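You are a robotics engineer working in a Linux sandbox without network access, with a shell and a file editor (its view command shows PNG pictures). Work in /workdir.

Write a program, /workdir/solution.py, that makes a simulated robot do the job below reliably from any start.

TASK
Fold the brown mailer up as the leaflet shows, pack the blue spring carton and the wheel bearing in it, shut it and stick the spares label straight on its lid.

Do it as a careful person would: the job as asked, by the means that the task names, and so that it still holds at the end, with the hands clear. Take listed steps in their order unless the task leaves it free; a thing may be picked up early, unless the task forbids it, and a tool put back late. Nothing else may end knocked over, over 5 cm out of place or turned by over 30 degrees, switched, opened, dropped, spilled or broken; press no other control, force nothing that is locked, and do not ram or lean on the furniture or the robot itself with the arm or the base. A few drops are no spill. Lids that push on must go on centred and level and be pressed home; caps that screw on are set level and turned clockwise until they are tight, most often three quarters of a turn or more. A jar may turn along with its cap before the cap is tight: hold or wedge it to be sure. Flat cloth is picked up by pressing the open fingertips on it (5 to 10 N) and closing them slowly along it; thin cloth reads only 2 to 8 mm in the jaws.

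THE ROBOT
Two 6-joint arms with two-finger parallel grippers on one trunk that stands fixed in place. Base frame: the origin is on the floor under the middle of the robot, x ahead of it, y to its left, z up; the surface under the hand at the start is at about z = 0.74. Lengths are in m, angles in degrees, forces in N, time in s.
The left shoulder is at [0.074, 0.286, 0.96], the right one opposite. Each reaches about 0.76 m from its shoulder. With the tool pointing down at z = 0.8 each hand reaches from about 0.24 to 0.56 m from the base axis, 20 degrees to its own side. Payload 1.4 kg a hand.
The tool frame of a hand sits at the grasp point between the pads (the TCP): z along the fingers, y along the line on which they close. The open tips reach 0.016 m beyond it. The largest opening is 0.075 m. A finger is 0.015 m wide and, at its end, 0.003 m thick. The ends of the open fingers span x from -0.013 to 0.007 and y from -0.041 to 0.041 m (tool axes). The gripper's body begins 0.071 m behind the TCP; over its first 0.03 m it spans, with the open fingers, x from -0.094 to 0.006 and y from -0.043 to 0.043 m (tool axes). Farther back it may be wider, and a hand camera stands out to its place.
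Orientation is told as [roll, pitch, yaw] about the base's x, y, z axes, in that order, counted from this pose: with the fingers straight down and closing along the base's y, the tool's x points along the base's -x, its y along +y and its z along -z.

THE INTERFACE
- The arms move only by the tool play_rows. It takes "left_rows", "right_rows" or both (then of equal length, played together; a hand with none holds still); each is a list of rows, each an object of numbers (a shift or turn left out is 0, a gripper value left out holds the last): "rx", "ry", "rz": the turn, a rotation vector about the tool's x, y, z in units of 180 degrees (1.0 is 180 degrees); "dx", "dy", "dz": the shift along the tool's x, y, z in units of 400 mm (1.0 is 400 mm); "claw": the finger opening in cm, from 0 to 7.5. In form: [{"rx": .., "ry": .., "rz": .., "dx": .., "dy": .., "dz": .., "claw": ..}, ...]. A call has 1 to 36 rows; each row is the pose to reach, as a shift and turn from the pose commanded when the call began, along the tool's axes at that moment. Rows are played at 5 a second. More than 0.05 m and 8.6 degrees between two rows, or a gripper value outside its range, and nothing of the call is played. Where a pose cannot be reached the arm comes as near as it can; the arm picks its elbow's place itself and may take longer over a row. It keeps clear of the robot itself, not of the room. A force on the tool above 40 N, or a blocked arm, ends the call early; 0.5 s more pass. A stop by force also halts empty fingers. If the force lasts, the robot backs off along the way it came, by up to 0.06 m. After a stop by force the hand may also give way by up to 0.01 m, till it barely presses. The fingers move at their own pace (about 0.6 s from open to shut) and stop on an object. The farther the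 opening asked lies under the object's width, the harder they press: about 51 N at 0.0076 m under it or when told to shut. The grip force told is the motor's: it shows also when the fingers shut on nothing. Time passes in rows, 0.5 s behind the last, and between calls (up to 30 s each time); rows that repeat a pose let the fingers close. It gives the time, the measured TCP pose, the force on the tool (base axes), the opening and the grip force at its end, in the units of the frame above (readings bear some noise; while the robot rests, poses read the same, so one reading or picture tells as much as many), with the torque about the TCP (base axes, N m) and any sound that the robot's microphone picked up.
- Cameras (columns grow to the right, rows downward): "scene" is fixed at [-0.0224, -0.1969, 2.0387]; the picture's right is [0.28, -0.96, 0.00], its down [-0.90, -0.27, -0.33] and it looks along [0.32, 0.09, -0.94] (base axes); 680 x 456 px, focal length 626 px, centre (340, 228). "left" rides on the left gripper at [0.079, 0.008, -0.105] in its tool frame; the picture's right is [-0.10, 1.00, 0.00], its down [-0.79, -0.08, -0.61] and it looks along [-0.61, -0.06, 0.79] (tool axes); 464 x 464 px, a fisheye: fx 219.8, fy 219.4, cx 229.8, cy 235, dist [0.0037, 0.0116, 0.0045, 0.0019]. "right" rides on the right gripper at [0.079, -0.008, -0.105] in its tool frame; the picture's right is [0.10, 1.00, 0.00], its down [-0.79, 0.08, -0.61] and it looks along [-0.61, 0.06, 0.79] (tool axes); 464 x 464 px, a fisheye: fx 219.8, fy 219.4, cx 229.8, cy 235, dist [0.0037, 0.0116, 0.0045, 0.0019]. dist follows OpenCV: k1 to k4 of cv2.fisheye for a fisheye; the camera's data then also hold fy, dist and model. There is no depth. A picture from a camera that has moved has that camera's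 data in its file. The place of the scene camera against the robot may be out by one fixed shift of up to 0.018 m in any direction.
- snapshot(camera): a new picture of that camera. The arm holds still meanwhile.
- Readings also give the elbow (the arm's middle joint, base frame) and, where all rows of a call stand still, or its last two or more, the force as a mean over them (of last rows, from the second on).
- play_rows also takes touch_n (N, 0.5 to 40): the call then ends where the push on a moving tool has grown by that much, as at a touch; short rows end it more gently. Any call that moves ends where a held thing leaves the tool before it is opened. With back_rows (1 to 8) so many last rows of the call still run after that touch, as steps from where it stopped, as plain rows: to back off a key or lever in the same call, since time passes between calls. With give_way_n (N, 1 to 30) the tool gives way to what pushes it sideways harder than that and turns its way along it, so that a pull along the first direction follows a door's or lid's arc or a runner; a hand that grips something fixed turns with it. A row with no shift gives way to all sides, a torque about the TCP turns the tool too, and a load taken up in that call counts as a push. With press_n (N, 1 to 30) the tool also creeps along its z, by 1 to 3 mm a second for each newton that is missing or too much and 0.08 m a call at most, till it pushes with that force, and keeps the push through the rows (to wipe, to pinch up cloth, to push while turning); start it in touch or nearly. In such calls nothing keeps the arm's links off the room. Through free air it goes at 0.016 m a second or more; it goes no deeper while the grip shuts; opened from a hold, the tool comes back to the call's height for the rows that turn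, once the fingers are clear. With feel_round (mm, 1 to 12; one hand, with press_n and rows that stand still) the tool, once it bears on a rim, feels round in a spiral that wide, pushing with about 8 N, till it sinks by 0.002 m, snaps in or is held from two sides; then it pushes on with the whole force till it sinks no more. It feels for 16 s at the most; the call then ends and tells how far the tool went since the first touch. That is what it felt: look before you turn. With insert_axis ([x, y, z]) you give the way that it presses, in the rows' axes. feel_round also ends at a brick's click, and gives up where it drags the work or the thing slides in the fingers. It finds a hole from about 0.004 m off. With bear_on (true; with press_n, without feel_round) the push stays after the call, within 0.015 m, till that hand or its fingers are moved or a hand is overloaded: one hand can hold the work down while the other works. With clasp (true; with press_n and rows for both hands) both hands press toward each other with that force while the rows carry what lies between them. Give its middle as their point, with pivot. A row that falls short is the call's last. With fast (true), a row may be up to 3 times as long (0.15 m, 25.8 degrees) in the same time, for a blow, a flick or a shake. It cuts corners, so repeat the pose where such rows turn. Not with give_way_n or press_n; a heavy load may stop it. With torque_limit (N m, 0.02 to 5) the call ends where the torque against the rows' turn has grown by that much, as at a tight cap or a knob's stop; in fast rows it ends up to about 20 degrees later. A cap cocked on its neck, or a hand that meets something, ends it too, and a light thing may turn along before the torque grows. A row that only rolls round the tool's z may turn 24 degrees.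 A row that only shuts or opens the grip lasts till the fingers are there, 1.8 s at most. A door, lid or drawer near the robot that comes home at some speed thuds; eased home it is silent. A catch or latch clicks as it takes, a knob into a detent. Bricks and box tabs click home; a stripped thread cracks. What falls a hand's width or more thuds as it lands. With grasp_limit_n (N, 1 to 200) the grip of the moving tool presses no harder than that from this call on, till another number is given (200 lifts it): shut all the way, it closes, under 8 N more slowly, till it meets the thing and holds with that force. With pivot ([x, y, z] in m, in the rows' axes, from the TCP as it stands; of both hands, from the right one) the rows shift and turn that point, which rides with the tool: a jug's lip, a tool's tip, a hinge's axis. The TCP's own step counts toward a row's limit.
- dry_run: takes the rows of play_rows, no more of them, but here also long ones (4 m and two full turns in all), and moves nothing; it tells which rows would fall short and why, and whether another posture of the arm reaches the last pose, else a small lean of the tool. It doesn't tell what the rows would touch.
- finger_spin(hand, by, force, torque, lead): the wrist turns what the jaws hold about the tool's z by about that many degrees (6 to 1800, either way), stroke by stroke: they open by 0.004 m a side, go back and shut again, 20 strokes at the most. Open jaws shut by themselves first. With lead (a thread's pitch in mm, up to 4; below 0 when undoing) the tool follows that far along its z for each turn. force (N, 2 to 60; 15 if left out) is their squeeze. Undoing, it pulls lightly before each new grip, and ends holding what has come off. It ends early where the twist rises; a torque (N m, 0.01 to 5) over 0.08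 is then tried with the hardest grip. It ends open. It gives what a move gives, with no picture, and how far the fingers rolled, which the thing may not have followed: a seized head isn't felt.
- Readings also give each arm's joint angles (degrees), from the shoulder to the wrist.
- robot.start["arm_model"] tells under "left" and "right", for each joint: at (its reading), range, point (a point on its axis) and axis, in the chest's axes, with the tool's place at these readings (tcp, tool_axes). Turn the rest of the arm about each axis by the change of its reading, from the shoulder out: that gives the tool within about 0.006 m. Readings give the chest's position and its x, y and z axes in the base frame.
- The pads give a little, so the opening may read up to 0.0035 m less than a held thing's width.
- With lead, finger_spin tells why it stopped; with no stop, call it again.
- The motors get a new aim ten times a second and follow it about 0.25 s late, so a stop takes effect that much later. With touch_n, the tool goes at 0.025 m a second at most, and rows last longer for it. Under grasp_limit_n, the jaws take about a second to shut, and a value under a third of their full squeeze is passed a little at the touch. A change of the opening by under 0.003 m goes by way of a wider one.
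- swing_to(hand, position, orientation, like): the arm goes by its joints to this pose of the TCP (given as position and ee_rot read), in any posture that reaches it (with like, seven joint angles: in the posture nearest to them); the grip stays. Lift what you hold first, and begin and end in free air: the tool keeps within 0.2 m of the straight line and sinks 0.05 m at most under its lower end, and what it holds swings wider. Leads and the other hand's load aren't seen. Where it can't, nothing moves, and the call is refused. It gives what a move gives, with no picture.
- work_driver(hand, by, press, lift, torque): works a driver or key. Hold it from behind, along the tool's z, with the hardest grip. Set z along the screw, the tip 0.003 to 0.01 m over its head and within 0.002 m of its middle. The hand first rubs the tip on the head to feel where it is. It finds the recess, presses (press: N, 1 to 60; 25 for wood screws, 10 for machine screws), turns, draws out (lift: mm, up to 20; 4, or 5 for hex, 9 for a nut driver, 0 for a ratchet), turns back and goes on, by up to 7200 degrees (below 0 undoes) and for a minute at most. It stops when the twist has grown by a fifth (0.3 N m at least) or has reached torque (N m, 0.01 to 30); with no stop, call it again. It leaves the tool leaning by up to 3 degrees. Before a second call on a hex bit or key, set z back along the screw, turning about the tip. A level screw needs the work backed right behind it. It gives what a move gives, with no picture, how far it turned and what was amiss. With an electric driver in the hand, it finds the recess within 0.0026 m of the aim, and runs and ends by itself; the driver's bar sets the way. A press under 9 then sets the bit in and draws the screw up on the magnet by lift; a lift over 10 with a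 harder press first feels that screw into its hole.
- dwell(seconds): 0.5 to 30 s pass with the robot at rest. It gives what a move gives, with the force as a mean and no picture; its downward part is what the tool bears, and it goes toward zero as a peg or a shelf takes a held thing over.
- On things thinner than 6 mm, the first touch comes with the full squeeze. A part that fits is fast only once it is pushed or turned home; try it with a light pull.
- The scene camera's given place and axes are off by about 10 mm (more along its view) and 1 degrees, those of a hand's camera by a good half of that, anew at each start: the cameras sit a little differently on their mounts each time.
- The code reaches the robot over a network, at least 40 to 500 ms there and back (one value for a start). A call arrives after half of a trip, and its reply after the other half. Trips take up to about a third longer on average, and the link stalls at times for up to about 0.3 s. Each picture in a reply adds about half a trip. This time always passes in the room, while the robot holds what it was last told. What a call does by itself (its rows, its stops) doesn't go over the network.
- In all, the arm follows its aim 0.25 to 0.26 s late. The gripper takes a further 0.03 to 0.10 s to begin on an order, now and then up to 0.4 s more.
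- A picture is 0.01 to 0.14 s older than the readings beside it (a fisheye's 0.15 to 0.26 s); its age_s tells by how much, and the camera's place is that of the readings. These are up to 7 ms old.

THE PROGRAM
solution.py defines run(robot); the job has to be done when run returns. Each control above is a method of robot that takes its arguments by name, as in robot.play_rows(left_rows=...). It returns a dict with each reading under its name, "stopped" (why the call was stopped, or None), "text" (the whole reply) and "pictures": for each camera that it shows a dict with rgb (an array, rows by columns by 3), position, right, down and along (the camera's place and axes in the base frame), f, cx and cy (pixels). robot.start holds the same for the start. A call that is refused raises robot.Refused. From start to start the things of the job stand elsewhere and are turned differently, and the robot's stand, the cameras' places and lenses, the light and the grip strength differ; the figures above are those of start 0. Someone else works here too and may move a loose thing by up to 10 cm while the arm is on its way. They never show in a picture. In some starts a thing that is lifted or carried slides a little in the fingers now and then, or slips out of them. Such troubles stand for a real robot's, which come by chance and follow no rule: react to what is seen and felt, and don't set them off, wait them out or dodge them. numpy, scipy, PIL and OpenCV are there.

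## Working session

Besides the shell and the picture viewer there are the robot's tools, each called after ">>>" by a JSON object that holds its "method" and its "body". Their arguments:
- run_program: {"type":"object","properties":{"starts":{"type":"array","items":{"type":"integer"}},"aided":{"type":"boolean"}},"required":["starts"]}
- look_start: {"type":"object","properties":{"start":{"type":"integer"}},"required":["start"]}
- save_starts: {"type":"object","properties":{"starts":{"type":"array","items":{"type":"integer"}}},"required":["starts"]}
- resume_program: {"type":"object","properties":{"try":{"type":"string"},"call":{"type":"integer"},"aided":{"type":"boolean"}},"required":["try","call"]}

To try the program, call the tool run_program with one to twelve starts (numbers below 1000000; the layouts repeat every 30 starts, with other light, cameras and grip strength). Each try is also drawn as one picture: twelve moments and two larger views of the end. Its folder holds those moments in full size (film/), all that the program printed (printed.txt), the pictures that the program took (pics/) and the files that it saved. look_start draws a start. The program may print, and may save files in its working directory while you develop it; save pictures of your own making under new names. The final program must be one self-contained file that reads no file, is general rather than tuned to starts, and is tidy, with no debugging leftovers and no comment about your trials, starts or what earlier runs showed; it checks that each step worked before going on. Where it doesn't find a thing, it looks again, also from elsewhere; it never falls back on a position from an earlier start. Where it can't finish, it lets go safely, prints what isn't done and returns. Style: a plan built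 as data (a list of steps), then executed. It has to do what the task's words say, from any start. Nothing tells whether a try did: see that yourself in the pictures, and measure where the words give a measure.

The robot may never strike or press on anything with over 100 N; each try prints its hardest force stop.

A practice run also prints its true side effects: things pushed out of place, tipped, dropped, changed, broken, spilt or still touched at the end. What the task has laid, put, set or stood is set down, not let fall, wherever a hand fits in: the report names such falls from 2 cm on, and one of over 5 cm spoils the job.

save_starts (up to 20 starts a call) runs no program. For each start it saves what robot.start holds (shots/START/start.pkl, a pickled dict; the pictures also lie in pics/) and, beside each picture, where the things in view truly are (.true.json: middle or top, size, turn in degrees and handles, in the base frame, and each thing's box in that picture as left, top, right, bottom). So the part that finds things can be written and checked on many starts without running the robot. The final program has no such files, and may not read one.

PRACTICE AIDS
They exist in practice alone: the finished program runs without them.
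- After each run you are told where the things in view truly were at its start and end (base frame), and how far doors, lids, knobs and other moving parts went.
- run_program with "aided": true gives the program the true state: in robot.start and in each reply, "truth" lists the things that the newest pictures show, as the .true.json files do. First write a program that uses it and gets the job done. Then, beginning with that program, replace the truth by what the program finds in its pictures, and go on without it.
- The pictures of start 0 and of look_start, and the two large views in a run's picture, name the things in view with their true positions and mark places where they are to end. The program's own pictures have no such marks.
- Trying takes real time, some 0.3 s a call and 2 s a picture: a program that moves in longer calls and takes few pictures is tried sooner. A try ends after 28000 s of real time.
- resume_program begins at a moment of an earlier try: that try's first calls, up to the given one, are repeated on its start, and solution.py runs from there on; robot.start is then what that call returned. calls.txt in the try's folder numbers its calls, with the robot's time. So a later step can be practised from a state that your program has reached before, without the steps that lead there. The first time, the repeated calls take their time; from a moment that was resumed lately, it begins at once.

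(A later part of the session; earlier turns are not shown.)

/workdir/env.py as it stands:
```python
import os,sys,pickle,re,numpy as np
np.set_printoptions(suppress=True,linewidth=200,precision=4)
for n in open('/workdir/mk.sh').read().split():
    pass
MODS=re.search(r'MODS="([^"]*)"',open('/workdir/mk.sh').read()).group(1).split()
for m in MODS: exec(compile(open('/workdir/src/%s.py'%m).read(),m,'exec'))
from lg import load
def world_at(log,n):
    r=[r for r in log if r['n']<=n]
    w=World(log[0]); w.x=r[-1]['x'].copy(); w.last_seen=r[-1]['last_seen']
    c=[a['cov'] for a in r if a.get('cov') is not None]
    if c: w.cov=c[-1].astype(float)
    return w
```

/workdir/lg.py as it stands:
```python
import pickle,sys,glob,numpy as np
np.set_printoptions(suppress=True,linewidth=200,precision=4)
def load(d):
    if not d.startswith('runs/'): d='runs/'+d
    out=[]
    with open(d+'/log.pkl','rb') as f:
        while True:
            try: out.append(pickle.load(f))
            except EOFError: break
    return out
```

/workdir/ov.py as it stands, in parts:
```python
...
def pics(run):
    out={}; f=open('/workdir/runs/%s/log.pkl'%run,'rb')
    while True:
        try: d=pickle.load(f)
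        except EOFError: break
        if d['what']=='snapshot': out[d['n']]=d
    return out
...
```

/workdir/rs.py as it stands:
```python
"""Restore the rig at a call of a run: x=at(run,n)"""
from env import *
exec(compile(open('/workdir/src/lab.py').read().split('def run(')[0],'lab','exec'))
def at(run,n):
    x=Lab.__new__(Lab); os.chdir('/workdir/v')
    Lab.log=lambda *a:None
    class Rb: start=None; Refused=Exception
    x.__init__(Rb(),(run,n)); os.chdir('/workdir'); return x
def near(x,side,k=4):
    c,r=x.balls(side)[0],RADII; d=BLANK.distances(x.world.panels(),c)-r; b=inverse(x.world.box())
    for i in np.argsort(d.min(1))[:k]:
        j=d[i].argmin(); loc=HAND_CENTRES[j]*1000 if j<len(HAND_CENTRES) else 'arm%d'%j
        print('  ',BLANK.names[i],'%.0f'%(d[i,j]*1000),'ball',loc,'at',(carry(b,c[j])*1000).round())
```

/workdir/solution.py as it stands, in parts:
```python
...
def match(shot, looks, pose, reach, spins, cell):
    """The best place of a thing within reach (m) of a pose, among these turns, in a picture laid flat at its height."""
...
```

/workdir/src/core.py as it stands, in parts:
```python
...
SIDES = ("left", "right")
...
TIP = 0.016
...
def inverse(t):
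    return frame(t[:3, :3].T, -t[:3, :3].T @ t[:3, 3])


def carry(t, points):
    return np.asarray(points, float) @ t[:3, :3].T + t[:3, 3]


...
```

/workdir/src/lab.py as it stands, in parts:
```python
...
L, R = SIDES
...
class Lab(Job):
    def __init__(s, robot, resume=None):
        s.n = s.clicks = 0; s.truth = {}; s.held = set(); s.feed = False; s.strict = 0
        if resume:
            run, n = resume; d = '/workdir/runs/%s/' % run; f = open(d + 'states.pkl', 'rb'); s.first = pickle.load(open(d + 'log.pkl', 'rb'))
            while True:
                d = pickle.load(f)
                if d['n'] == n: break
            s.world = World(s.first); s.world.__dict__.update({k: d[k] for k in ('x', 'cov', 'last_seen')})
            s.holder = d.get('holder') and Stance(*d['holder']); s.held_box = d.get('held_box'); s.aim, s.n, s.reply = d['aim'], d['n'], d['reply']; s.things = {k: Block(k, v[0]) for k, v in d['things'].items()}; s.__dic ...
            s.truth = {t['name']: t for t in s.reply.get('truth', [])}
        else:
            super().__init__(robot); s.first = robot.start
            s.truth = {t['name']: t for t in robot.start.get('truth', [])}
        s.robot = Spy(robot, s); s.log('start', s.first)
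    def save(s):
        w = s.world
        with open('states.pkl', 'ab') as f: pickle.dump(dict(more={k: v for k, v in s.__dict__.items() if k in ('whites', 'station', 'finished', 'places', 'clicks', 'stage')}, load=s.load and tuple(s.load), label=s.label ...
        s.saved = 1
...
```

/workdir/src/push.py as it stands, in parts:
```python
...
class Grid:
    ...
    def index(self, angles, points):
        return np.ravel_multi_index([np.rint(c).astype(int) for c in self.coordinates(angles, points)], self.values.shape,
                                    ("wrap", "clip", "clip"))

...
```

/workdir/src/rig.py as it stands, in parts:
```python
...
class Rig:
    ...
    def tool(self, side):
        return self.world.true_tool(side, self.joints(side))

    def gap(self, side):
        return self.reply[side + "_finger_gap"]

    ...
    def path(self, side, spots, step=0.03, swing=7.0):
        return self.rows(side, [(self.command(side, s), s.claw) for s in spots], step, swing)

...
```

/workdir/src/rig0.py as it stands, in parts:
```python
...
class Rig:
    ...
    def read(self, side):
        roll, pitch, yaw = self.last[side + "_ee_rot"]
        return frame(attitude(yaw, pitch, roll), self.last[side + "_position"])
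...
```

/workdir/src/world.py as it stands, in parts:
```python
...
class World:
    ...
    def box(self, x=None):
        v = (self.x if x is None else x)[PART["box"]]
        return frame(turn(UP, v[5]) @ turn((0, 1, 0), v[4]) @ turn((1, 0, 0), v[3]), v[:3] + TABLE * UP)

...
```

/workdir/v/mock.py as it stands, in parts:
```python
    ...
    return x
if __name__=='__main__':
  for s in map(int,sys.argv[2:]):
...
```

```bash
cd /workdir && cat > v/t31.py <<'EOF'
import sys; sys.path.insert(0,'/workdir')
from rs import *
def states(run):
    f=open('/workdir/runs/%s/states.pkl'%run,'rb'); out={}
    while True:
        try: d=pickle.load(f); out[d['n']]=d
        except EOFError: return out
def put(x,d):
    x.world.__dict__.update({k:d[k] for k in('x','cov','last_seen')}); x.aim,x.reply=d['aim'],d['reply']
if __name__=='__main__':
  for run in sys.argv[1:]:
    S=states(run); x=at(run,3); lines=open('runs/%s/notes.txt'%run).read().split('\n'); out=[]
    for i,l in enumerate(lines):
        m=re.match(r'(\d+) prise ([LR])\[.*\]g7[2-5]/0F\[\S+ \S+ (\d\d)\]',l)
        if m and 'prise' in lines[i+2]:
            n=int(m[1]); side=SIDES['LR'.index(m[2])]; o=[]
            for k in (n,n+1):
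                put(x,S[k]); T=inverse(x.world.box())@x.tool(side); g=x.gap(side)
                tips=[carry(T,(.004,s*g/2,TIP))*1000 for s in(-1,1)]; tips.sort(key=lambda p:abs(p[1]))
                o.append('in %.0f z%.1f out z%.1f d%.1f'%(tips[0][1],tips[0][2],tips[1][2],tips[0][2]-tips[1][2]))
            print(run[4:],n,m[2],*o,'|',*[re.sub(r'F\[.*?\]|box.*','',lines[i+j].split(']',1)[1]) for j in(1,2,3)])
EOF
python v/t31.py 042_start1 042_start5 042_start12 042_start16 042_start21; python v/t31.py 042_start7 | head -6
```

```text
start1 38 L in 211 z-1.2 out z-4.2 d2.9 in 216 z-1.2 out z-4.1 d2.8 | g66/12  g62/11 tf=13 g57/9 tf=23
start1 46 L in 211 z-0.9 out z-3.8 d3.0 in 215 z-0.9 out z-3.6 d2.7 | g66/12  g64/10 tf=18 g58/8 tf=31
start1 54 L in 210 z-0.9 out z-4.0 d3.1 in 215 z-0.8 out z-3.7 d2.8 | g65/13  g61/10 tf=23 g49/10 tf=36 
start1 78 L in -50 z0.1 out z-1.3 d1.4 in -55 z-0.3 out z-1.6 d1.3 | g65/13  g64/13 fw=12 g58/9 fw=22
start1 86 L in -49 z0.2 out z-1.3 d1.5 in -54 z0.3 out z-1.2 d1.5 | g65/10 g60/14 fw=17 g56/12 fw=28
start5 43 L in 215 z0.7 out z-1.6 d2.3 in 218 z0.7 out z-1.5 d2.2 | g66/14  g65/13 tf=13 g61/10 tf=24
start5 51 L in 213 z0.9 out z-1.4 d2.3 in 217 z0.7 out z-1.4 d2.2 | g66/13  g65/15 tf=20 g58/7 tf=33
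start5 68 L in 214 z0.9 out z-1.4 d2.3 in 220 z1.0 out z-1.1 d2.1 | g58/0  g46/4 tf=59 g25/0 tf=96
start5 83 L in -51 z1.0 out z-0.7 d1.7 in -55 z1.1 out z-0.5 d1.6 | g66/13  g64/13 fw=11 g59/10 fw=21
start5 91 L in -49 z1.0 out z-0.9 d1.9 in -54 z0.9 out z-0.9 d1.8 | g66/12  g61/11 fw=16 g56/12 fw=27
start5 99 L in -48 z0.8 out z-1.2 d2.1 in -55 z0.6 out z-1.2 d1.8 | g64/13  g57/14 fw=18 g55/14 fw=31
start12 59 L in 211 z-0.2 out z-2.9 d2.6 in 216 z-0.6 out z-3.0 d2.4 | g66/11  g64/12 tf=12 g52/7 tf=23
start12 67 L in 210 z-0.3 out z-2.9 d2.6 in 215 z-0.5 out z-2.8 d2.3 | g66/10  g55/8 tf=20 g50/10 tf=31
start12 91 L in -55 z1.2 out z-0.4 d1.6 in -60 z1.1 out z-0.5 d1.6 | g61/12  g59/10 fw=12 g55/11 fw=21
start12 99 L in -53 z0.9 out z-0.9 d1.8 in -57 z1.0 out z-0.6 d1.6 | g61/11 g57/12 fw=16 g56/13 fw=26
start12 107 L in -50 z0.8 out z-1.1 d1.9 in -57 z0.3 out z-1.4 d1.7 | g63/9  g58/10 fw=18 g55/15 fw=32
start16 68 L in 212 z-0.4 out z-2.8 d2.4 in 218 z-0.2 out z-2.4 d2.2 | g64/10  g64/11 tf=12 g52/8 tf=22
start16 76 L in 213 z-0.4 out z-2.6 d2.2 in 218 z-0.3 out z-2.4 d2.1 | g65/10 g64/10 tf=19 g53/8 tf=31
start16 100 L in -52 z0.7 out z-1.2 d1.9 in -56 z0.6 out z-1.3 d1.9 | g64/9 g62/12 fw=12 g56/6 fw=21
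start16 108 L in -50 z0.9 out z-1.2 d2.1 in -55 z0.6 out z-1.3 d1.9 | g63/12  g61/11 fw=16 g56/15 fw=27
start16 116 L in -49 z0.5 out z-1.6 d2.1 in -53 z0.3 out z-1.6 d1.9 | g65/10 g64/10 fw=18 g54/12 fw=30
start21 66 L in 215 z1.2 out z-1.0 d2.1 in 218 z1.2 out z-0.8 d2.0 | g66/10  g65/12 tf=13 g58/8 tf=24
start21 74 L in 212 z0.9 out z-1.1 d2.1 in 217 z1.0 out z-1.0 d2.1 | g65/10  g64/10 tf=19 g52/7 tf=31
start21 98 L in -52 z2.2 out z0.3 d1.9 in -55 z2.1 out z0.2 d1.9 | g63/10  g62/11 fw=11 g56/12 fw=21
start21 106 L in -49 z2.5 out z0.4 d2.1 in -55 z2.2 out z0.4 d1.9 | g62/11  g61/11 fw=16 g55/13 fw=27
start21 114 L in -50 z2.2 out z0.2 d2.0 in -56 z2.0 out z0.0 d2.0 | g62/10  g61/10 fw=19 g55/12 fw=31
start7 72 L in 212 z-0.4 out z-3.2 d2.8 in 215 z-0.5 out z-3.1 d2.6 | g67/10 g42/0  g20/0 
start7 80 L in 212 z-0.5 out z-3.3 d2.8 in 216 z-0.6 out z-3.1 d2.5 | g66/12 g31/0  g74/0 
start7 87 L in 214 z-0.4 out z-3.1 d2.7 in 216 z-0.5 out z-3.0 d2.6 | g66/12  g52/0 g32/0 
start7 95 L in 214 z-0.2 out z-2.8 d2.6 in 216 z-0.3 out z-2.9 d2.6 | g66/12  g49/0 g28/0
start7 103 L in 211 z-0.5 out z-3.1 d2.6 in 213 z-0.4 out z-3.0 d2.6 | g68/10 g56/0  g33/0 
start7 111 L in 213 z-0.1 out z-2.7 d2.6 in 215 z-0.2 out z-2.6 d2.4 | g67/11 g53/0  g33/0 
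```

```bash
cd /workdir && awk '$1>=216 && $1<=300' runs/042_start12/notes.txt | cut -c1-150
```

```text
216 roll_si R[92 -12 46]g34/0F[-2 2 0]
217 roll_si R[87 -13 77]g34/0F[-2 1 0]
218 look r 104 0.92 2 [0 -1 0] dbox -16 3 0.5 l-4 riw-4
218 ## t546 click the right wall's tabs home
219 latch_s R[71 -1 73]g0/40F[0 0 1]
220 latch_s R[72 -3 55]g0/39F[1 -1 7] rwt=80 riw=99 click, click
221 latch_s R[72 -2 85]g0/40F[0 0 0]
221 ## t557 bring the left side within reach
221 chose present (0.42 0.07 -95) 12 tuck flap
222 hold_do L[-33 40 194]g2/55F[0 -2 0] tf=44 box 439 155 -90
223 let_go L[-33 4 230]g56/0F[0 1 1] l=1 tf=29
226 look r 146 0.99 4 [0 -3 1] dbox -16 3 0.9 tf+12
227 take_wa R[91 -22 29]g40/0F[1 -1 0]
228 take_wa R[90 -21 28]g9/26F[-1 0 0]
229 hold_do R[90 -23 26]g9/25F[1 -1 5]
230 look s 178 0.99 1 dbox -16 4 0.7 tf+12
231 shift_b R[175 -35 27]g9/26F[1 -1 2] box 434 70 -96
232 hold_do R[88 -23 27]g9/24F[-2 1 6]
233 look s 169 0.99 0 dbox -14 4 0.8 tf+12
233 ## t584 fold the left front ear in
235 look l 90 0.96 7 [-1 1 -1] dbox -14 3 1.0
236 sweep L[-122 -86 25]g0/42F[1 -1 0] tf=41 lfe=-6
237 sweep L[-77 -30 29]g0/42F[-2 -2 0] lfe=120 box 436 67 -97
238 sweep L[-58 -44 26]g0/42F[-1 2 0] lfe=172 box 434 67 -96
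239 sweep L[-107 -26 27]g0/42F[0 0 -1] lfe=97
240 sweep L[-114 -35 74]g0/42F[0 0 -1]
241 look l 118 0.90 5 [-2 -2 1] dbox -13 4 1.2 lfe-8
241 ## t602 fold the left back ear in
243 look l 50 0.76 2 [-1 0 1] dbox -13 4 1.2
244 sweep L[-122 64 24]g0/42F[0 2 -1] tf=32 lbe=1
245 sweep L[-72 22 26]g0/42F[-3 0 0] lbe=121
246 sweep L[-56 44 27]g0/42F[-1 -2 1] lbe=172 box 434 65 -96
247 sweep L[-106 21 29]g0/42F[1 -1 -1] lbe=97
248 sweep L[-117 8 70]g0/42F[0 1 -1]
249 look l 151 0.95 5 [-2 0 0] dbox -14 4 0.8 lfe-6 lbe-8
249 ## t620 crease the left side
250 chose crease_side 26 18 full stretch
251 crease_ R[14 -17 147]g9/25F[3 0 1] tf=28 box 419 111 -70 tilt44
252 crease_ R[92 -18 29]g9/25F[3 -1 -1] low=19 box 439 63 -96
253 hold_do R[92 -20 27]g9/25F[1 0 5]
254 look s 172 0.99 1 dbox -15 4 0.9 lfe-6 lbe-8
254 ## t635 roll the left wall over the ears
255 hold_do R[90 -25 27]g9/26F[-1 1 7]
257 look l 95 0.82 4 [-2 0 0] dbox -15 4 1.1 lfe-6
258 lift_si L[-185 5 50]g0/42F[-1 1 0] tf=32 low=31 lwt=4 liw=3
259 lift_si L[-131 1 93]g0/42F[-2 1 0] low=63 lwt=7 liw=6
260 lift_si L[-110 -4 73]g60/0F[0 -1 1] low=90
261 hold_do R[90 -25 26]g9/25F[-1 1 7]
262 lift_si L[-98 -3 72]g60/0F[-3 1 2] lwt=14 liw=11
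263 lift_si L[-87 -4 63]g60/0F[-2 -3 2] lwt=36
264 lift_si L[-71 -5 52]g60/0F[-1 -1 2] lwt=65
265 roll_si L[-69 -6 40]g52/1F[0 1 1] lwt=92 box 437 61 -97
266 roll_si L[-68 -5 31]g46/1F[-1 0 3] lfe=95 lbe=95 lwt=97 liw=26
267 roll_si L[-70 -5 20]g40/1F[-1 -1 2] lfe=93 lbe=93 liw=44
268 pinch_s L[-74 -3 20]g34/2F[0 1 1] liw=50
269 pinch_s L[-78 -3 19]g27/1F[1 0 1] liw=59 box 437 59 -97
270 pinch_s L[-80 -3 19]g22/7F[-1 -1 3] lfe=91 lbe=91 lwt=91 liw=72
271 pinch_s L[-85 -2 21]g9/40F[1 -1 2] lwt=69 liw=111
272 pinch_s L[-86 -3 20]g9/39F[0 -3 11]
273 pinch_s L[-85 0 19]g16/0F[1 -1 1] lwt=72 liw=101
274 roll_si L[-84 0 19]g34/0F[0 -1 0] lfe=89 lbe=89 low=88 liw=90
275 roll_si L[-84 -10 48]g34/0F[0 -3 0] low=83 lwt=61 liw=69
276 roll_si L[-85 -12 77]g34/0F[1 1 -1] low=52 lwt=55 liw=62
277 look l 60 0.80 6 [-1 -2 0] dbox -14 8 1.7 low+38 lwt+26 liw+36
277 ## t677 click the left wall's tabs home
278 latch_s L[-70 -1 71]g0/41F[0 0 2]
279 latch_s L[-69 4 63]g0/41F[0 1 8] lwt=52 liw=67
280 latch_s L[-69 2 61]g0/42F[1 0 13] lfe=91 lbe=91 low=54 lwt=49 liw=71
281 latch_s L[-69 -3 85]g0/42F[0 1 -1] low=52 liw=64
281 ## t692 click the left wall's tabs home
282 latch_s L[-70 -1 70]g0/41F[0 -1 1] lwt=51
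283 latch_s L[-69 3 62]g0/42F[0 0 9] lfe=93 lbe=94 liw=68
284 latch_s L[-69 2 61]g0/41F[1 0 13] lfe=96 lbe=96 lwt=49 liw=71
285 latch_s L[-69 -1 86]g0/41F[-1 1 -1] liw=64
285 ## t707 Trouble while trying to click the left wall's tabs home: it didn't take
286 back_of L[-95 -26 111]g0/41F[0 1 0]
288 back_of R[93 -23 28]g9/25F[1 -1 0] low=90 lwt=81
289 back_of R[93 -22 28]g34/0F[1 -1 1]
290 back_of R[93 -50 66]g34/0F[-1 1 -1] tf=28 lbe=90
292 look s 150 0.86 2 dbox -13 4 0.9 lfe-6 lbe-6 low+39 lwt+31 liw+34
293 look s 150 0.86 1 dbox -13 4 0.9 lfe-6 lbe-6 low+39 lwt+31 liw+34
293 see carton s [-22. 3.] 3
293 see bearing s NO
293 see feeder s [-7. 8.] 2
293 see leaflet s (0.69 0.15 -1)
293 ## t721 fold the left front ear in
295 look r 99 0.93 1 [-1 0 0] dbox -14 4 1.1 lfe-61 liw+34
296 take_wa R[90 -22 29]g40/0F[5 -3 2] tf=32 lbe=96 low=51
297 take_wa R[89 -21 29]g9/26F[0 0 0] tf=28 liw=98 box 438 61 -97
298 hold_do R[88 -23 28]g9/26F[0 -1 6]
299 look s 143 0.99 1 dbox -13 4 1.2 lfe-61 lbe-62 liw+34
```

```bash
cd /workdir && awk '$1>=196 && $1<=245' runs/042_start16/notes.txt | cut -c1-150; echo; awk '$1>=169 && $1<=263' runs/042_start1/notes.txt | grep -v 'sweep\|TIGHT' | cut -c1-130
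```

```text
196 sweep R[60 48 31]g0/44F[3 -2 1] rbe=172
197 sweep R[109 23 31]g0/44F[-1 -1 -1] rbe=97
198 sweep R[122 9 73]g0/44F[-2 2 -1]
199 look r 144 0.98 3 [-2 0 -1] dbox -12 -4 -0.8 l-5 rfe-4 rbe-8
199 ## t494 crease the right side
200 chose crease_side 0 42 lid
201 crease_ L[150 42 226]g2/57F[-2 -2 2] bw=84 tf=45 rfe=89 box 437 121 -89 tilt47
202 crease_ L[-34 42 194]g2/57F[0 -3 0] box 439 160 -89
203 hold_do L[-35 41 191]g2/57F[1 -1 6] row=19
204 look s 132 0.67 0 dbox -13 -1 -0.7 rbe-7
204 ## t510 roll the right wall over the ears
205 hold_do L[-35 45 191]g2/57F[1 -2 6] row=21
207 look r 85 0.90 2 [1 1 1] dbox -13 -1 -0.9 rbe-7
208 lift_si R[186 2 53]g0/44F[2 -1 1] rfe=92 row=33 rwt=4 riw=3
209 lift_si R[134 0 95]g0/44F[1 -1 -1] row=64 rwt=7 riw=6
210 lift_si R[109 0 85]g60/0F[0 0 2] row=90
211 hold_do L[-35 32 190]g2/57F[0 2 7] bw=86
212 lift_si R[97 -1 80]g60/0F[3 0 2] rfe=94 rwt=15 riw=13
213 lift_si R[85 -2 72]g60/0F[3 0 2] rwt=32
214 lift_si R[75 -3 57]g60/0F[2 0 3] rfe=95 rwt=56
215 roll_si R[74 -3 45]g52/0F[3 0 3] rwt=83
216 roll_si R[74 -3 35]g46/1F[3 0 2] rbe=95 rwt=97 riw=20
216 TIGHT r 1 other arm insist
217 roll_si R[76 -2 25]g40/1F[2 -1 3] rfe=93 rbe=93 riw=40
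218 pinch_s R[80 -1 24]g34/1F[4 -3 2] riw=47 box 438 162 -89
219 pinch_s R[84 0 22]g27/2F[-2 0 1] riw=57
220 !! stopped in the held thing left the tool; the commanded pose is now the
221 !! stopped in the held thing left the tool; the commanded pose is now the
221 heed L[-36 34 193]g2/57F[0 0 0] rfe=91 rbe=91 rwt=95 riw=66 box 443 164 -89
221 pinch_s R[84 4 25]g22/4F[1 1 0]
222 !! stopped in the held thing left the tool; the commanded pose is now the
223 heed L[-36 33 193]g2/57F[-2 -1 0] bw=88 rbe=89 row=89 rwt=87 riw=76 box 446 165 -89
223 pinch_s R[84 6 26]g22/2F[2 0 0]
224 pinch_s R[87 5 26]g9/42F[0 0 1] bw=86 l=8 tf=42 rwt=69 riw=111
225 pinch_s R[87 3 24]g9/42F[0 0 7]
226 pinch_s R[88 0 18]g16/0F[0 0 0] l=5 rwt=72 riw=101
227 roll_si R[88 0 18]g34/0F[1 -1 0] rfe=89 riw=91
228 roll_si R[86 -13 48]g34/0F[-2 1 -1] tf=44 row=83 rwt=60 riw=68 box 444 163 -89
229 roll_si R[88 -15 78]g34/0F[-4 4 -1] bw=89 l=3 row=52 rwt=55 riw=62 box 447 163 -89
230 look r 16 0.14 0 LOST [0 0 0] dbox -23 -3 -1.0 bw-7 row+38 rwt+26 riw+36
230 ## t559 click the right wall's tabs home
231 latch_s R[70 0 75]g0/44F[-1 0 1]
232 latch_s R[70 -2 61]g0/44F[0 -1 8] tf=42 rfe=87 rwt=52 riw=68
232 TIGHT r -4 softness latch_side
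233 !! stopped in the arm was blocked; the commanded pose is now the measured
234 heed L[-35 32 192]g2/57F[0 2 2] rfe=85 row=49 riw=64
234 latch_s R[69 -1 68]g0/44F[0 0 0]
235 latch_s R[77 -7 73]g0/43F[0 -1 0] row=42 rwt=56
235 ## t578 click the right wall's tabs home
236 latch_s R[75 -5 64]g0/44F[0 -1 2]
237 latch_s R[73 -3 58]g0/44F[1 -1 9] bw=91 riw=67
237 TIGHT r -4 softness latch_side
238 !! stopped in the arm was blocked; the commanded pose is now the measured
239 heed L[-36 32 192]g2/57F[0 0 0] riw=64
239 latch_s R[73 -2 65]g0/44F[1 0 1]
240 latch_s R[77 -6 73]g0/44F[-1 0 -1] row=41
240 ## t596 Trouble while trying to click the right wall's tabs home: it didn't take
241 back_of R[108 -33 94]g0/44F[-1 1 -1]
243 back_of L[-35 32 192]g2/57F[1 -1 0] rfe=90 row=90 rwt=81 box 449 163 -89
244 back_of L[-36 32 192]g27/0F[0 -1 0] tf=29
245 back_of L[-58 4 226]g27/0F[-1 2 -1] bw=81 l=1 tf=26 riw=98

169 look r 155 0.94 3 [-1 0 1] dbox -13 6 1.6 l-4 rfe-4 rbe-8
169 ## t403 crease the right side
170 chose crease_side 0 42 lid
171 crease_ L[149 44 229]g2/53F[-2 -2 1] box 432 115 -93 tilt47
172 crease_ L[-36 41 197]g2/53F[0 -1 1] tf=45 box 433 152 -92
173 hold_do L[-36 41 195]g2/53F[0 0 6] row=19
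174 look s 111 0.73 0 dbox -14 7 1.2 rfe-4 rbe-7
174 ## t419 roll the right wall over the ears
175 hold_do L[-37 47 194]g2/53F[1 -3 6] rfe=89 row=23
177 look r 109 0.94 3 [1 1 1] dbox -13 8 1.5 rbe-7
178 lift_si R[187 4 51]g0/40F[2 -1 1] rfe=93 row=31 rwt=4 riw=4
179 lift_si R[133 0 95]g0/39F[2 0 0] row=64 rwt=7 riw=6
180 lift_si R[108 0 84]g60/0F[1 -1 2] row=91
181 hold_do L[-35 32 193]g2/53F[-1 2 7] bw=86 tf=48
182 lift_si R[96 -1 79]g60/0F[2 -1 2] rfe=96 rwt=16 riw=13
183 lift_si R[84 -1 70]g60/0F[3 -1 3] rwt=34
184 lift_si R[74 -2 55]g60/0F[2 0 3] rwt=59
185 roll_si R[72 -1 44]g52/0F[0 2 1] rwt=86
186 roll_si R[72 -1 36]g46/1F[3 -1 3] rbe=96 rwt=94 riw=23
187 roll_si R[74 -1 27]g40/1F[3 -2 4] rfe=93 rwt=96 riw=40
188 pinch_s R[79 2 25]g34/3F[-2 2 2] rfe=90 rbe=92 riw=48
189 pinch_s R[83 1 23]g25/2F[1 0 0] rwt=98 riw=60
190 !! stopped in the held thing left the tool; the commanded pose is now the
191 heed L[-35 32 193]g2/53F[-1 -1 7] rbe=90 rwt=86 riw=78
191 pinch_s R[84 2 24]g21/1F[0 0 1]
192 pinch_s R[85 1 22]g21/1F[2 0 1] row=89 rwt=88
193 pinch_s R[90 3 24]g9/40F[-1 1 1] rwt=69 riw=111 box 433 155 -92
194 pinch_s R[89 0 21]g9/9F[1 -1 7] rwt=74 riw=107
195 pinch_s R[91 -4 15]g17/0F[0 0 0] rwt=76 riw=103
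196 roll_si R[91 -4 15]g34/0F[0 0 0]
197 roll_si R[90 -17 44]g34/0F[-1 1 -2]
198 roll_si R[88 -16 75]g34/0F[-2 2 -1]
199 look r 119 0.80 1 [-1 -1 0] dbox -14 6 1.5 rwt+4 riw-4
199 ## t462 click the right wall's tabs home
200 latch_s R[71 -3 72]g0/39F[0 0 1]
201 latch_s R[73 -5 55]g0/38F[0 0 7] rwt=80 riw=99 click, click
202 latch_s R[72 -4 83]g0/39F[0 1 -1]
202 ## t472 bring the left side within reach
202 chose present (0.44 0.04 -82) 11 tuck flap
203 hold_do L[-35 40 196]g2/53F[0 -3 2] tf=46
204 let_go L[-33 3 227]g56/0F[0 1 -1] l=1 tf=30
207 look r 137 0.94 2 [-1 -1 1] dbox -14 7 1.7 tf+11
208 take_wa R[91 -25 28]g40/0F[2 -1 1]
209 take_wa R[89 -24 27]g9/20F[1 0 0]
210 hold_do R[90 -25 25]g9/20F[-1 1 6]
211 look s 172 0.99 1 dbox -14 7 1.7 tf+11
212 shift_b R[212 11 27]g9/21F[-1 1 1] box 451 36 -84
213 hold_do R[88 -24 26]g9/20F[-1 1 6]
214 look s 182 0.99 1 dbox -11 7 1.4 tf+11
214 ## t497 fold the left front ear in
216 look l 96 0.97 2 [0 0 0] dbox -10 7 1.5
222 look l 111 0.98 1 [-1 2 0] dbox -10 8 1.7 lfe-7
222 ## t514 fold the left back ear in
224 look l 46 0.85 2 [-1 1 0] dbox -10 7 1.8
230 look l 114 0.89 1 [0 0 -1] dbox -10 7 1.5 lfe+12
230 ## t530 crease the left side
231 chose crease_side 14 22 front wall
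232 crease_ R[13 -20 147]g9/20F[4 -2 1] lfe=82 row=90 box 436 79 -69 tilt44
233 crease_ R[92 -20 27]g9/20F[0 3 0] riw=100 box 455 33 -83
234 hold_do R[92 -21 25]g9/20F[0 1 6] low=19
235 look s 162 0.99 1 dbox -11 7 1.6 lfe+8
235 ## t544 roll the left wall over the ears
236 hold_do R[90 -26 25]g9/20F[0 1 7]
238 look l 79 0.76 9 [-3 2 -1] dbox -11 6 1.6
239 lift_si L[-190 -2 49]g0/41F[-2 1 0] low=29 lwt=4 liw=3 box 456 31 -84
240 lift_si L[-135 -5 92]g0/41F[0 2 -3] lfe=85 low=60 lwt=7 liw=6
241 lift_si L[-115 -6 72]g60/0F[0 0 1] lfe=90 low=89 lwt=5 liw=4
242 hold_do R[91 -27 25]g9/20F[0 2 6]
243 lift_si L[-104 -10 68]g60/0F[-3 -1 0] low=90 lwt=12 liw=9
244 lift_si L[-92 -10 61]g60/0F[-3 1 2] lfe=92 lwt=36 liw=12
245 lift_si L[-78 -11 49]g60/0F[-2 0 3] lwt=70 liw=9
246 roll_si L[-72 -12 37]g52/1F[-1 0 2] lwt=96 liw=12
247 roll_si L[-70 -11 31]g46/0F[0 0 3] lwt=98 liw=26
248 roll_si L[-72 -9 19]g40/1F[-1 -1 4] lfe=90 liw=45
249 pinch_s L[-77 -9 18]g34/1F[0 -1 2] liw=53
250 pinch_s L[-80 -8 17]g26/1F[2 0 2] liw=61
251 !! stopped in the held thing left the tool; the commanded pose is now the
252 heed R[92 -28 25]g9/20F[2 0 5] lbe=89 low=89 lwt=80 liw=86 box 457 29 -85
252 pinch_s L[-82 -6 19]g21/2F[1 0 0]
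253 pinch_s L[-83 -5 18]g21/0F[1 0 0]
254 pinch_s L[-88 -4 19]g9/39F[2 1 1] lwt=69 liw=111
255 pinch_s L[-87 -6 17]g9/9F[0 -2 7] lwt=73 liw=107
256 pinch_s L[-91 -4 17]g17/0F[-1 -1 1] lwt=76 liw=103
257 roll_si L[-91 -4 17]g34/0F[-1 -2 0]
258 roll_si L[-91 -15 47]g34/0F[-1 1 -3]
259 roll_si L[-89 -14 78]g34/0F[0 1 0]
260 look l 74 0.94 0 [-3 -7 0] dbox -8 8 1.8 lwt+4 liw-4
260 ## t584 click the left wall's tabs home
261 latch_s L[-73 0 72]g0/39F[0 0 1]
262 latch_s L[-74 -2 57]g0/39F[1 0 6] lwt=80 liw=99 click, click
263 latch_s L[-74 -3 85]g0/38F[1 1 0]
263 ## t593 bring the mailer to where it can be shut
263 chose present_for_packing (0.41 0.03 -87) 8 joint 6
```

```bash
cd /workdir && for s in 5 12 16 1; do grep -B5 -A2 'pinch_s.*g9/' runs/042_start$s/notes.txt | grep 'pinch_s\|!!' | sed 's/ box.*//; s/stopped in the held.*/HELD/; s/pinch_s//; s/ [lr][fb]e=[0-9]*//g' | cut -c1-60 | tr '\n' ';' ; echo; echo; done; python - <<'EOF'
from lg import *
for run,ns in(('042_start12',(271,272)),('042_start1',(193,194))):
  for d in load(run):
    if d['n'] in ns: print(run,d['n'],d['t'],d['text'][:330].replace('\n',' | '))
EOF
sed -n '270,274p' runs/042_start12/calls.txt | cut -c1-300; sed -n '192,195p' runs/042_start1/calls.txt | cut -c1-300
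```

```text
202  R[79 2 23]g30/1F[-6 4 1] riw=54;203 !! HELD;204  R[84 5 24]g21/2F[1 -1 1];205  R[83 3 22]g21/0F[1 0 0] rwt=85 riw=79;206  R[89 4 24]g9/23F[-1 1 0] rwt=70 riw=110;207  R[88 2 21]g9/23F[-1 1 7];208  R[90 -1 20]g17/0F[2 -2 0] rwt=77 riw=102;262  L[-77 -7 18]g35/0F[1 -1 2] liw=52;263  L[-80 -7 18]g26/3F[0 -1 3] liw=61;264  L[-82 -6 18]g21/9F[0 0 4] lwt=85 liw=79;265  L[-87 -5 19]g8/50F[1 0 2] lwt=70 liw=110;266  L[-87 -6 17]g9/8F[0 -2 8] lwt=76 liw=104;267  L[-90 -5 18]g18/0F[0 0 1] liw=102;

209  R[79 1 22]g32/1F[-5 2 2] riw=51;210  R[82 0 21]g27/1F[0 -1 2] riw=58;211  R[85 0 21]g22/4F[2 -1 3] rwt=88 riw=75;212  R[90 1 23]g9/40F[-1 1 0] rwt=70 riw=110;213  R[90 0 20]g9/9F[0 0 7] rwt=73 riw=107;214  R[90 0 17]g17/0F[1 -1 0] rwt=77 riw=102;268  L[-74 -3 20]g34/2F[0 1 1] liw=50;269  L[-78 -3 19]g27/1F[1 0 1] liw=59;270  L[-80 -3 19]g22/7F[-1 -1 3] lwt=91 liw=72;271  L[-85 -2 21]g9/40F[1 -1 2] lwt=69 liw=111;272  L[-86 -3 20]g9/39F[0 -3 11];273  L[-85 0 19]g16/0F[1 -1 1] lwt=72 liw=101;354  L[-79 -8 10]g32/1F[-1 -2 -1] lwt=65 liw=92;355  L[-81 -8 10]g30/0F[1 -2 1] low=88 lwt=69;356  L[-83 -7 10]g21/1F[0 1 0] lwt=74 liw=94;357  L[-90 -7 10]g9/40F[0 0 -2] low=90 lwt=69 liw=111;358  L[-88 -8 9]g9/9F[-1 -1 6];359  L[-86 -2 13]g17/0F[0 -1 0] lwt=70 liw=101;

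221  R[84 4 25]g22/4F[1 1 0];222 !! HELD;223  R[84 6 26]g22/2F[2 0 0];224  R[87 5 26]g9/42F[0 0 1] bw=86 l=8 tf=42 rwt=69 riw=111;225  R[87 3 24]g9/42F[0 0 7];226  R[88 0 18]g16/0F[0 0 0] l=5 rwt=72 riw=101;

189  R[83 1 23]g25/2F[1 0 0] rwt=98 riw=60;190 !! HELD;191  R[84 2 24]g21/1F[0 0 1];192  R[85 1 22]g21/1F[2 0 1] row=89 rwt=88;193  R[90 3 24]g9/40F[-1 1 1] rwt=69 riw=111;194  R[89 0 21]g9/9F[1 -1 7] rwt=74 riw=107;195  R[91 -4 15]g17/0F[0 0 0] rwt=76 riw=103;250  L[-80 -8 17]g26/1F[2 0 2] liw=61;251 !! HELD;252  L[-82 -6 19]g21/2F[1 0 0];253  L[-83 -5 18]g21/0F[1 0 0];254  L[-88 -4 19]g9/39F[2 1 1] lwt=69 liw=111;255  L[-87 -6 17]g9/9F[0 -2 7] lwt=73 liw=107;256  L[-91 -4 17]g17/0F[-1 -1 1] lwt=76 liw=103;

042_start12 271 667.0 t: 667.0 | left_position: [0.44, 0.1451, 0.7803] | left_ee_rot: [1.6, -34.7, -10.7] | left_contact_force: [-1.2, 1.5, 0.7] | left_mean force: [-0.68, -0.65, 1.8] | left_wrist_torque: [0.13, 0.0, -0.16] | left_finger_gap: 0.0087 | left_gripper_force: 40.2 | left_joint angles: [24.8, 28.4, 0.0, 123.7, -5.7, 99.5, 11.7] | left_elbow: [0.1926, 0.2385
042_start12 272 670.8 t: 670.8 | left_position: [0.4391, 0.1462, 0.7792] | left_ee_rot: [1.6, -34.6, -10.7] | left_contact_force: [-3.0, 0.9, 10.3] | left_mean force: [-2.8, 0.63, 10.66] | left_wrist_torque: [0.13, 0.06, -0.1] | left_finger_gap: 0.0087 | left_gripper_force: 39.1 | left_joint angles: [24.7, 28.6, 0.0, 123.9, -5.9, 99.4, 11.7] | left_elbow: [0.1901, 0.2
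042_start1 193 452.9 t: 452.9 | left_position: [0.4567, 0.1982, 0.9463] | left_ee_rot: [-52.8, 15.0, 64.2] | left_contact_force: [-0.2, 0.6, 7.6] | left_mean force: [0.17, 1.03, 7.99] | left_wrist_torque: [-0.12, -0.2, -0.12] | left_finger_gap: 0.002 | left_gripper_force: 53.5 | left_joint angles: [-3.3, 5.3, 0.0, 132.2, -4.1, 58.4, 82.3] | left_elbow: [0.106, 0.3022
042_start1 194 456.7 t: 456.7 | left_position: [0.4567, 0.1982, 0.9463] | left_ee_rot: [-52.7, 15.0, 64.2] | left_contact_force: [0.8, 0.4, 7.8] | left_mean force: [0.12, 0.65, 7.55] | left_wrist_torque: [0.0, -0.2, -0.02] | left_finger_gap: 0.002 | left_gripper_force: 53.1 | left_joint angles: [-3.3, 5.3, 0.0, 132.2, -4.1, 58.4, 82.3] | left_elbow: [0.106, 0.3022, 1
270 664.3 s play_rows
271 667.0 s play_rows
272 670.8 s play_rows
273 673.0 s play_rows
274 674.5 s play_rows
192 449.9 s play_rows
193 452.9 s play_rows
194 456.7 s play_rows
195 458.9 s play_rows
```

```bash
cd /workdir && awk '$1>=300 && $1<=372' runs/042_start12/notes.txt | grep -v 'sweep\|hold_do\|see ' | cut -c1-130; echo; awk '$1>=196 && $1<=222' runs/042_start21/notes.txt | cut -c1-130
```

```text
301 look l 76 0.93 3 [0 1 1] dbox -13 4 1.1 lfe-61 lbe-62 lwt+31 liw+34
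307 look l 63 0.62 1 [-2 2 0] dbox -12 10 0.9 lfe-7 lbe-62 lwt+31 liw+34
307 ## t753 fold the left front ear in
309 look l 56 0.88 0 [-5 2 0] dbox -15 3 1.1 lfe-87 lbe-62 lwt+31 liw+35
315 look l 54 0.60 40 LOST [0 0 0] dbox -30 16 6.1 lfe-7 lbe-62 lwt+31 liw+35
315 ## t772 fold the left back ear in
317 look l 48 0.53 34 LOST [0 0 0] dbox -30 15 5.6 lfe-7 lbe-62 lwt+31 liw+35
318 look s 136 0.99 40 dbox -13 5 1.1 lfe-7 lbe-62 lwt+31 liw+35
318 ## t776 Trouble while trying to fold the left back ear in: the mailer has moved
319 back_of L[-176 16 52]g0/41F[0 0 -1]
321 back_of R[87 -23 29]g9/26F[0 0 1] tf=28 lwt=81 box 449 46 -100
322 back_of R[87 -23 29]g34/0F[0 0 0]
323 back_of R[87 -50 68]g34/0F[0 0 0]
325 look s 186 0.99 1 dbox -13 5 0.8 lfe-7 lbe-63 lwt+31 liw+35
326 look s 182 0.99 0 dbox -13 5 0.8 lfe-7 lbe-63 lwt+31 liw+35
326 ## t791 fold the left back ear in
328 look r 99 0.86 1 [0 0 0] dbox -13 5 1.0 lfe-7 lbe-63 liw+35
329 take_wa R[91 -23 27]g40/0F[0 -1 0]
330 take_wa R[90 -22 27]g9/25F[0 0 0] rwt=82
332 look s 142 0.99 0 dbox -13 5 1.0 lfe-7 lbe-63 liw+35
334 look l 29 0.50 2 LOST [0 0 0] dbox -13 5 1.0 lfe-7 lbe-63 lwt+31 liw+35
335 look s 129 0.99 0 dbox -13 5 1.0 lfe-7 lbe-63 lwt+31 liw+35
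341 look l 109 0.76 48 [-16 -18 0] dbox -15 7 0.9 lfe-8 lbe-7 lwt+26 liw+34
341 ## t825 roll the left wall over the ears
344 look l 106 0.75 2 [0 -1 1] dbox -15 7 0.8 lfe-8 lbe-7 lwt+26 liw+34
346 straddl L[-102 0 56]g74/0F[0 -1 1]
347 straddl L[-95 -1 56]g74/0F[-1 2 -2]
348 straddl L[-90 -1 60]g74/0F[0 0 -1]
349 straddl L[-86 -1 62]g74/0F[-1 1 1] low=60
350 straddl L[-75 -6 44]g60/0F[-2 1 1] low=76
351 roll_si L[-71 -7 35]g52/1F[-1 0 2] lbe=106 low=84 lwt=47 liw=71
352 roll_si L[-70 -8 24]g46/0F[0 -2 1] lfe=90 lbe=90 lwt=56 liw=80
353 roll_si L[-72 -9 10]g40/1F[-1 -1 0] lbe=89 low=87 lwt=62 liw=86
354 pinch_s L[-79 -8 10]g32/1F[-1 -2 -1] lwt=65 liw=92
355 pinch_s L[-81 -8 10]g30/0F[1 -2 1] low=88 lwt=69
356 pinch_s L[-83 -7 10]g21/1F[0 1 0] lwt=74 liw=94
357 pinch_s L[-90 -7 10]g9/40F[0 0 -2] low=90 lwt=69 liw=111
358 pinch_s L[-88 -8 9]g9/9F[-1 -1 6] box 458 29 -103
359 pinch_s L[-86 -2 13]g17/0F[0 -1 0] lwt=70 liw=101
360 roll_si L[-86 -2 13]g34/0F[1 0 1] low=88 liw=93
361 roll_si L[-84 -9 47]g34/0F[0 2 -1] lfe=88 low=83 lwt=56 liw=72
362 roll_si L[-87 -13 72]g34/0F[-1 1 -1] low=78 lwt=50 liw=66
363 look l 82 0.85 2 [0 1 0] dbox -14 5 0.7 low+11 lwt+31 liw+32
363 ## t863 click the left wall's tabs home
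364 latch_s L[-68 1 69]g0/38F[0 0 1] low=52
365 latch_s L[-67 1 60]g0/39F[1 0 8] lfe=92 lwt=48 liw=73
366 latch_s L[-67 0 58]g0/38F[1 0 13] lfe=94 lbe=92 lwt=44 liw=77
367 latch_s L[-67 -1 81]g0/39F[0 0 -1] lwt=46 liw=66
367 ## t878 click the left wall's tabs home
368 latch_s L[-66 1 69]g0/38F[0 0 1] low=51
369 latch_s L[-67 1 59]g0/38F[0 0 8] lfe=96 lbe=94 low=49 lwt=50 liw=71
370 latch_s L[-67 -1 58]g0/39F[1 1 12] lwt=48 liw=73
371 latch_s L[-67 -2 81]g0/39F[0 -1 -1] liw=66
371 ## t893 Trouble while trying to click the left wall's tabs home: it didn't take
372 back_of L[-93 -24 102]g0/39F[0 0 0]

196 sweep R[121 9 75]g0/44F[-1 1 0]
197 look r 150 0.93 2 [-1 -1 1] dbox 3 -2 -0.7 rbe-8
197 ## t452 crease the right side
198 chose crease_side 0 42 lid
199 crease_ L[150 37 228]g2/58F[-2 -1 1] bw=85 tf=44 box 420 120 -89 tilt47
200 crease_ L[-35 41 197]g2/58F[1 0 0] l=3 box 420 156 -88
201 hold_do L[-35 39 194]g2/58F[0 1 6] row=19
202 look s 75 0.58 0 LOST dbox 1 -0 0.3 rbe-7
204 hold_do L[43 -38 192]g2/58F[-1 1 5] bw=79 tf=50 rfe=89
204 ## t468 roll the right wall over the ears
205 hold_do L[44 -44 191]g2/57F[-2 1 5] bw=77
205 ## t469 Trouble while trying to roll the right wall over the ears: the right hand can't get to its place
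206 back_of L[43 -44 194]g2/58F[-1 0 -1]
207 back_of L[44 -45 194]g27/0F[0 -1 0] bw=79 tf=33
208 back_of L[65 -16 230]g27/0F[-2 2 -3] l=1 tf=30 box 419 159 -89
210 look s 134 0.71 5 dbox 4 -4 -180.0 bw+4 tf+16
211 look s 137 0.71 1 dbox 4 -4 179.9 bw+4 tf+15
211 see carton s NO
211 see bearing s [7. -4.]
211 see feeder s [-1. -3.] 0
211 see leaflet s (0.76 -0.12 -3)
211 ## t478 bring the right side within reach
211 chose present None 0 none
211 ## t478 Trouble while trying to bring the right side within reach: there is no room to fold the right side
212 look s 174 0.95 0 dbox 4 -4 179.9 fw-74 bw+12 tf+15
213 look s 171 0.95 0 dbox 4 -4 179.9 fw-74 bw+11 tf+15
213 see carton s NO
213 see bearing s [7. -4.]
213 see feeder s [-1. -3.] 0
213 see leaflet s (0.76 -0.12 -3)
213 ## t478 bring the right side within reach
213 chose present None 0 none
213 ## t478 Trouble while trying to bring the right side within reach: there is no room to fold the right side
214 look s 187 0.96 1 dbox 4 -4 179.8 fw-74 bw+5 tf+15
215 look s 181 0.96 0 dbox 4 -4 179.8 fw-74 bw+5 tf+15
215 see carton s NO
215 see bearing s [7. -4.]
215 see feeder s [-1. -3.] 1
215 see leaflet s (0.76 -0.12 -3)
215 ## t478 bring the right side within reach
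215 chose present None 0 none
215 ## t478 Trouble while trying to bring the right side within reach: there is no room to fold the right side
216 look s 183 0.96 0 dbox 4 -4 179.8 fw-75 bw+14 tf+15
217 look s 178 0.96 0 dbox 4 -4 179.8 fw-75 bw+13 tf+15
217 see carton s NO
217 see bearing s [7. -4.]
217 see feeder s [-1. -3.] 1
217 see leaflet s (0.76 -0.12 -3)
217 ## t478 bring the right side within reach
217 chose present None 0 none
217 ## t478 Trouble while trying to bring the right side within reach: there is no room to fold the right side
217 ## t478 Not done: bring the right side within reach; fold the right front ear in; fold the right back ear in; crease the right
218 look s 172 0.96 0 dbox 4 -4 179.8 fw-75 bw+11 tf+15
218 end rfe=25 rbe=89 row=5
219 L end [-481. -61. 74.] yaw 159.9 {'tilt': 0, 'foot_top_z': [0.814, 0.816]}
```

```bash
cd /workdir && awk '$1>=349 && $1<=408' runs/042_start1/notes.txt | cut -c1-140; echo; awk '$1>=396 && $1<=424' runs/042_start5/notes.txt | cut -c1-140
```

```text
349 look r 69 0.88 1 [1 -3 0] dbox -8 4 1.9 rlw-7
349 ## t748 shut the lid
350 hold_do L[-51 39 191]g2/53F[0 1 0]
351 let_go L[-50 -1 228]g55/0F[-1 0 -1]
354 look r 32 0.94 5 [2 0 0] dbox -8 2 3.8 l+5 rlw-7
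355 trace R[0 73 194]g56/0F[-1 3 0]
356 trace R[-1 40 190]g56/0F[-1 2 1] l=10 tf=61
357 trace R[-1 28 180]g56/0F[-2 4 2] l=14 tf=72
358 trace R[-1 2 159]g56/0F[-2 3 3] bw=91 l=23 tf=80
359 look r 55 0.71 11 [1 2 0] dbox -10 3 2.6 tf-10 rlw-7
361 look l 29 0.97 2 [1 0 0] dbox -10 5 2.4 tf-8 rlw-6
362 prop_ba L[7 123 10]g74/0F[1 5 0]
362 TIGHT l 0 left lid wing prop_back
363 prop_ba L[5 123 5]g74/0F[1 3 12]
364 trace R[1 -17 134]g57/0F[-1 2 2] l=38
365 look r 63 0.98 5 [1 -1 0] dbox -10 5 2.1 rlw-6
366 trace R[2 -23 126]g45/1F[0 -2 3] l=41 tf=84
367 trace R[2 -22 114]g44/1F[-1 -1 4] l=47 tf=95 box 412 28 -87
368 trace R[4 -17 105]g44/2F[1 -6 3] l=50 tf=105 box 414 27 -85
369 trace R[3 -17 100]g44/2F[-1 -1 3] l=53 tf=110
370 look r 44 0.52 3 LOST [0 0 0] dbox -12 6 0.4 rlw-6
371 trace R[3 -20 94]g44/1F[-1 -2 2] l=58
372 trace R[3 -24 85]g44/1F[0 -1 1] l=65
373 trace R[3 -28 79]g44/1F[0 -2 1] l=70 tf=107
374 look r 37 0.39 1 LOST [0 0 0] dbox -12 6 0.4 rlw-6
375 press_l R[0 -45 86]g60/1F[1 -1 2] tf=100
376 press_l R[1 -49 61]g60/1F[0 1 2] l=90 tf=90
377 press_l R[2 -51 58]g60/1F[0 0 5]
378 press_l R[2 -55 103]g60/0F[-1 1 -1]
379 press_l L[8 139 64]g74/0F[0 0 0]
382 look s 122 0.99 1 dbox -10 5 1.2
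382 ## t816 take the label
382 chose label_way ((right label -1 30 0 0.0) 54 52 -45) 11 other arm
384 look r 59 0.98 1 [0 0 1] dbox -10 4 1.3 rlw-6
384 see feeder r [0. 9.] 1
385 take_la R[331 86 74]g30/0F[-3 -4 2]
386 take_la R[331 86 88]g0/53F[0 2 0]
387 take_la R[344 55 159]g0/53F[0 1 0]
389 look s 104 0.99 0 dbox -10 4 1.2 rlw-6
389 ## t830 stick the label on the lid
389 chose label_way ((right label -1 30 0 0.0) 54 52 -45) 11 other arm
391 look r 114 0.97 2 [1 0 0] rlw-6
392 stick_l R[16 -28 79]g0/53F[0 1 1]
393 look r 106 0.95 1 [1 0 0] rlw-6
394 stick_l R[16 -31 77]g0/53F[0 0 0]
395 look r 94 0.85 0 [0 7 0] rlw-6
396 stick_l R[20 -37 77]g0/53F[0 0 2]
398 look l 72 0.95 1 [-2 23 1] dbox -13 4 0.5
399 stick_l L[4 24 70]g0/40F[2 3 0] rlw=90 box 386 21 -83
399 TIGHT l -2 other arm stick_label
400 stick_l L[5 23 62]g0/41F[0 -1 5]
401 stick_l R[20 -38 74]g16/0F[0 1 -2] box 382 20 -84
402 stick_l R[19 -54 79]g16/0F[0 2 -3]
403 stick_l R[20 -66 92]g16/0F[0 1 -2]
404 stick_l R[21 -71 138]g16/0F[1 0 -1]
406 stick_l L[4 23 70]g0/41F[0 0 -2]
406 chose dab_down -20 27 tuck flap
407 dab_dow L[14 2 72]g0/41F[3 3 0]
408 dab_dow L[13 0 61]g0/41F[1 1 5]

396 look s 119 0.99 2 dbox -14 -10 -1.4
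396 ## t955 take the label
396 chose label_way ((right label 1 15 0 0.0) 54 52 -20) 8 other arm
398 look r 25 0.96 1 LOST [0 0 0] dbox -14 -10 -1.3
398 see feeder r [-23. -7.] -2
399 take_la R[241 -129 71]g30/0F[0 -1 0]
400 take_la R[240 -129 84]g0/50F[0 0 1]
401 take_la R[221 -162 156]g0/50F[-2 2 -1]
403 look s 76 0.88 0
403 ## t976 stick the label on the lid
403 chose label_way ((right label 1 15 0 0.0) 54 52 -20) 8 other arm
405 look r 109 0.95 6 [-1 1 1]
406 stick_l R[20 -18 81]g0/50F[0 -1 2]
407 look r 87 0.79 1 [-1 0 0]
408 stick_l R[16 -25 79]g0/50F[0 0 2]
409 look r 86 0.80 0 [3 7 0]
410 stick_l R[11 -30 79]g0/50F[1 -1 1]
412 look l 1 0.02 0 LOST [0 0 0] dbox 4 -10 4.4
413 look s 45 0.98 0 dbox -15 -10 -1.4
414 stick_l L[7 22 66]g0/35F[0 0 0] box 432 38 -87
415 stick_l L[6 22 63]g0/35F[0 0 7]
416 stick_l R[10 -31 77]g16/0F[2 0 0] box 428 38 -88
417 stick_l R[9 -46 74]g16/0F[-2 1 -1]
418 stick_l R[7 -60 85]g16/0F[-6 2 -1]
418 TIGHT r -19 other arm insist
419 !! right hand row 9 (row 9: the arm would meet the other arm; short by 0.0
419 stick_l R[8 -65 123]g16/0F[0 0 0]
419 TIGHT r -19 other arm insist
420 !! right hand row 1 (row 1: the arm would meet the other arm; short by 0.0
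420 stick_l R[8 -65 123]g16/0F[0 0 -1]
420 ## t1009 Trouble while trying to stick the label on the lid: the right hand can't get to its place
421 back_of L[-17 24 96]g0/35F[-2 -6 0]
423 back_of R[-7 -99 159]g16/0F[-1 1 -1]
```

```bash
cd /workdir && cat > pics.py <<'EOF'
"""python pics.py run size cols n[:x0,y0,x1,y1]... -> v/a.png (pictures by call number)"""
import sys,cv2,numpy as np
from lg import load
def sheet(ims,size,cols,out='v/a.png'):
    ims=[cv2.resize(i,(size,size*i.shape[0]//i.shape[1]),interpolation=cv2.INTER_CUBIC) for i in ims]; h=max(i.shape[0] for i in ims)
    ims=[np.pad(i,((0,h-i.shape[0]),(0,0),(0,0))) for i in ims]; ims+=[ims[0]*0]*(-len(ims)%cols)
    cv2.imwrite('/workdir/'+out,np.vstack([np.hstack(ims[k:k+cols]) for k in range(0,len(ims),cols)])[...,::-1])
if __name__=='__main__':
    size,cols=int(sys.argv[1]),int(sys.argv[2]); ims=[]
    for a in sys.argv[3:]:
        if 'start' in a: L={d['n']:d for d in load(a) if d.get('pictures')}; continue
        n,*c=a.split(':'); im=np.array(list(L[int(n)]['pictures'].values())[0]['rgb'])
        if c: x0,y0,x1,y1=map(int,c[0].split(',')); im=im[y0:y1,x0:x1].copy()
        cv2.putText(im,n,(2,12),0,.4,(255,255,0)); ims.append(im)
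    sheet(ims,size,cols)
EOF
python pics.py 400 4 042_start1 391 393 395 398 042_start5 405 407 409 412
```

```text
(no output)
```

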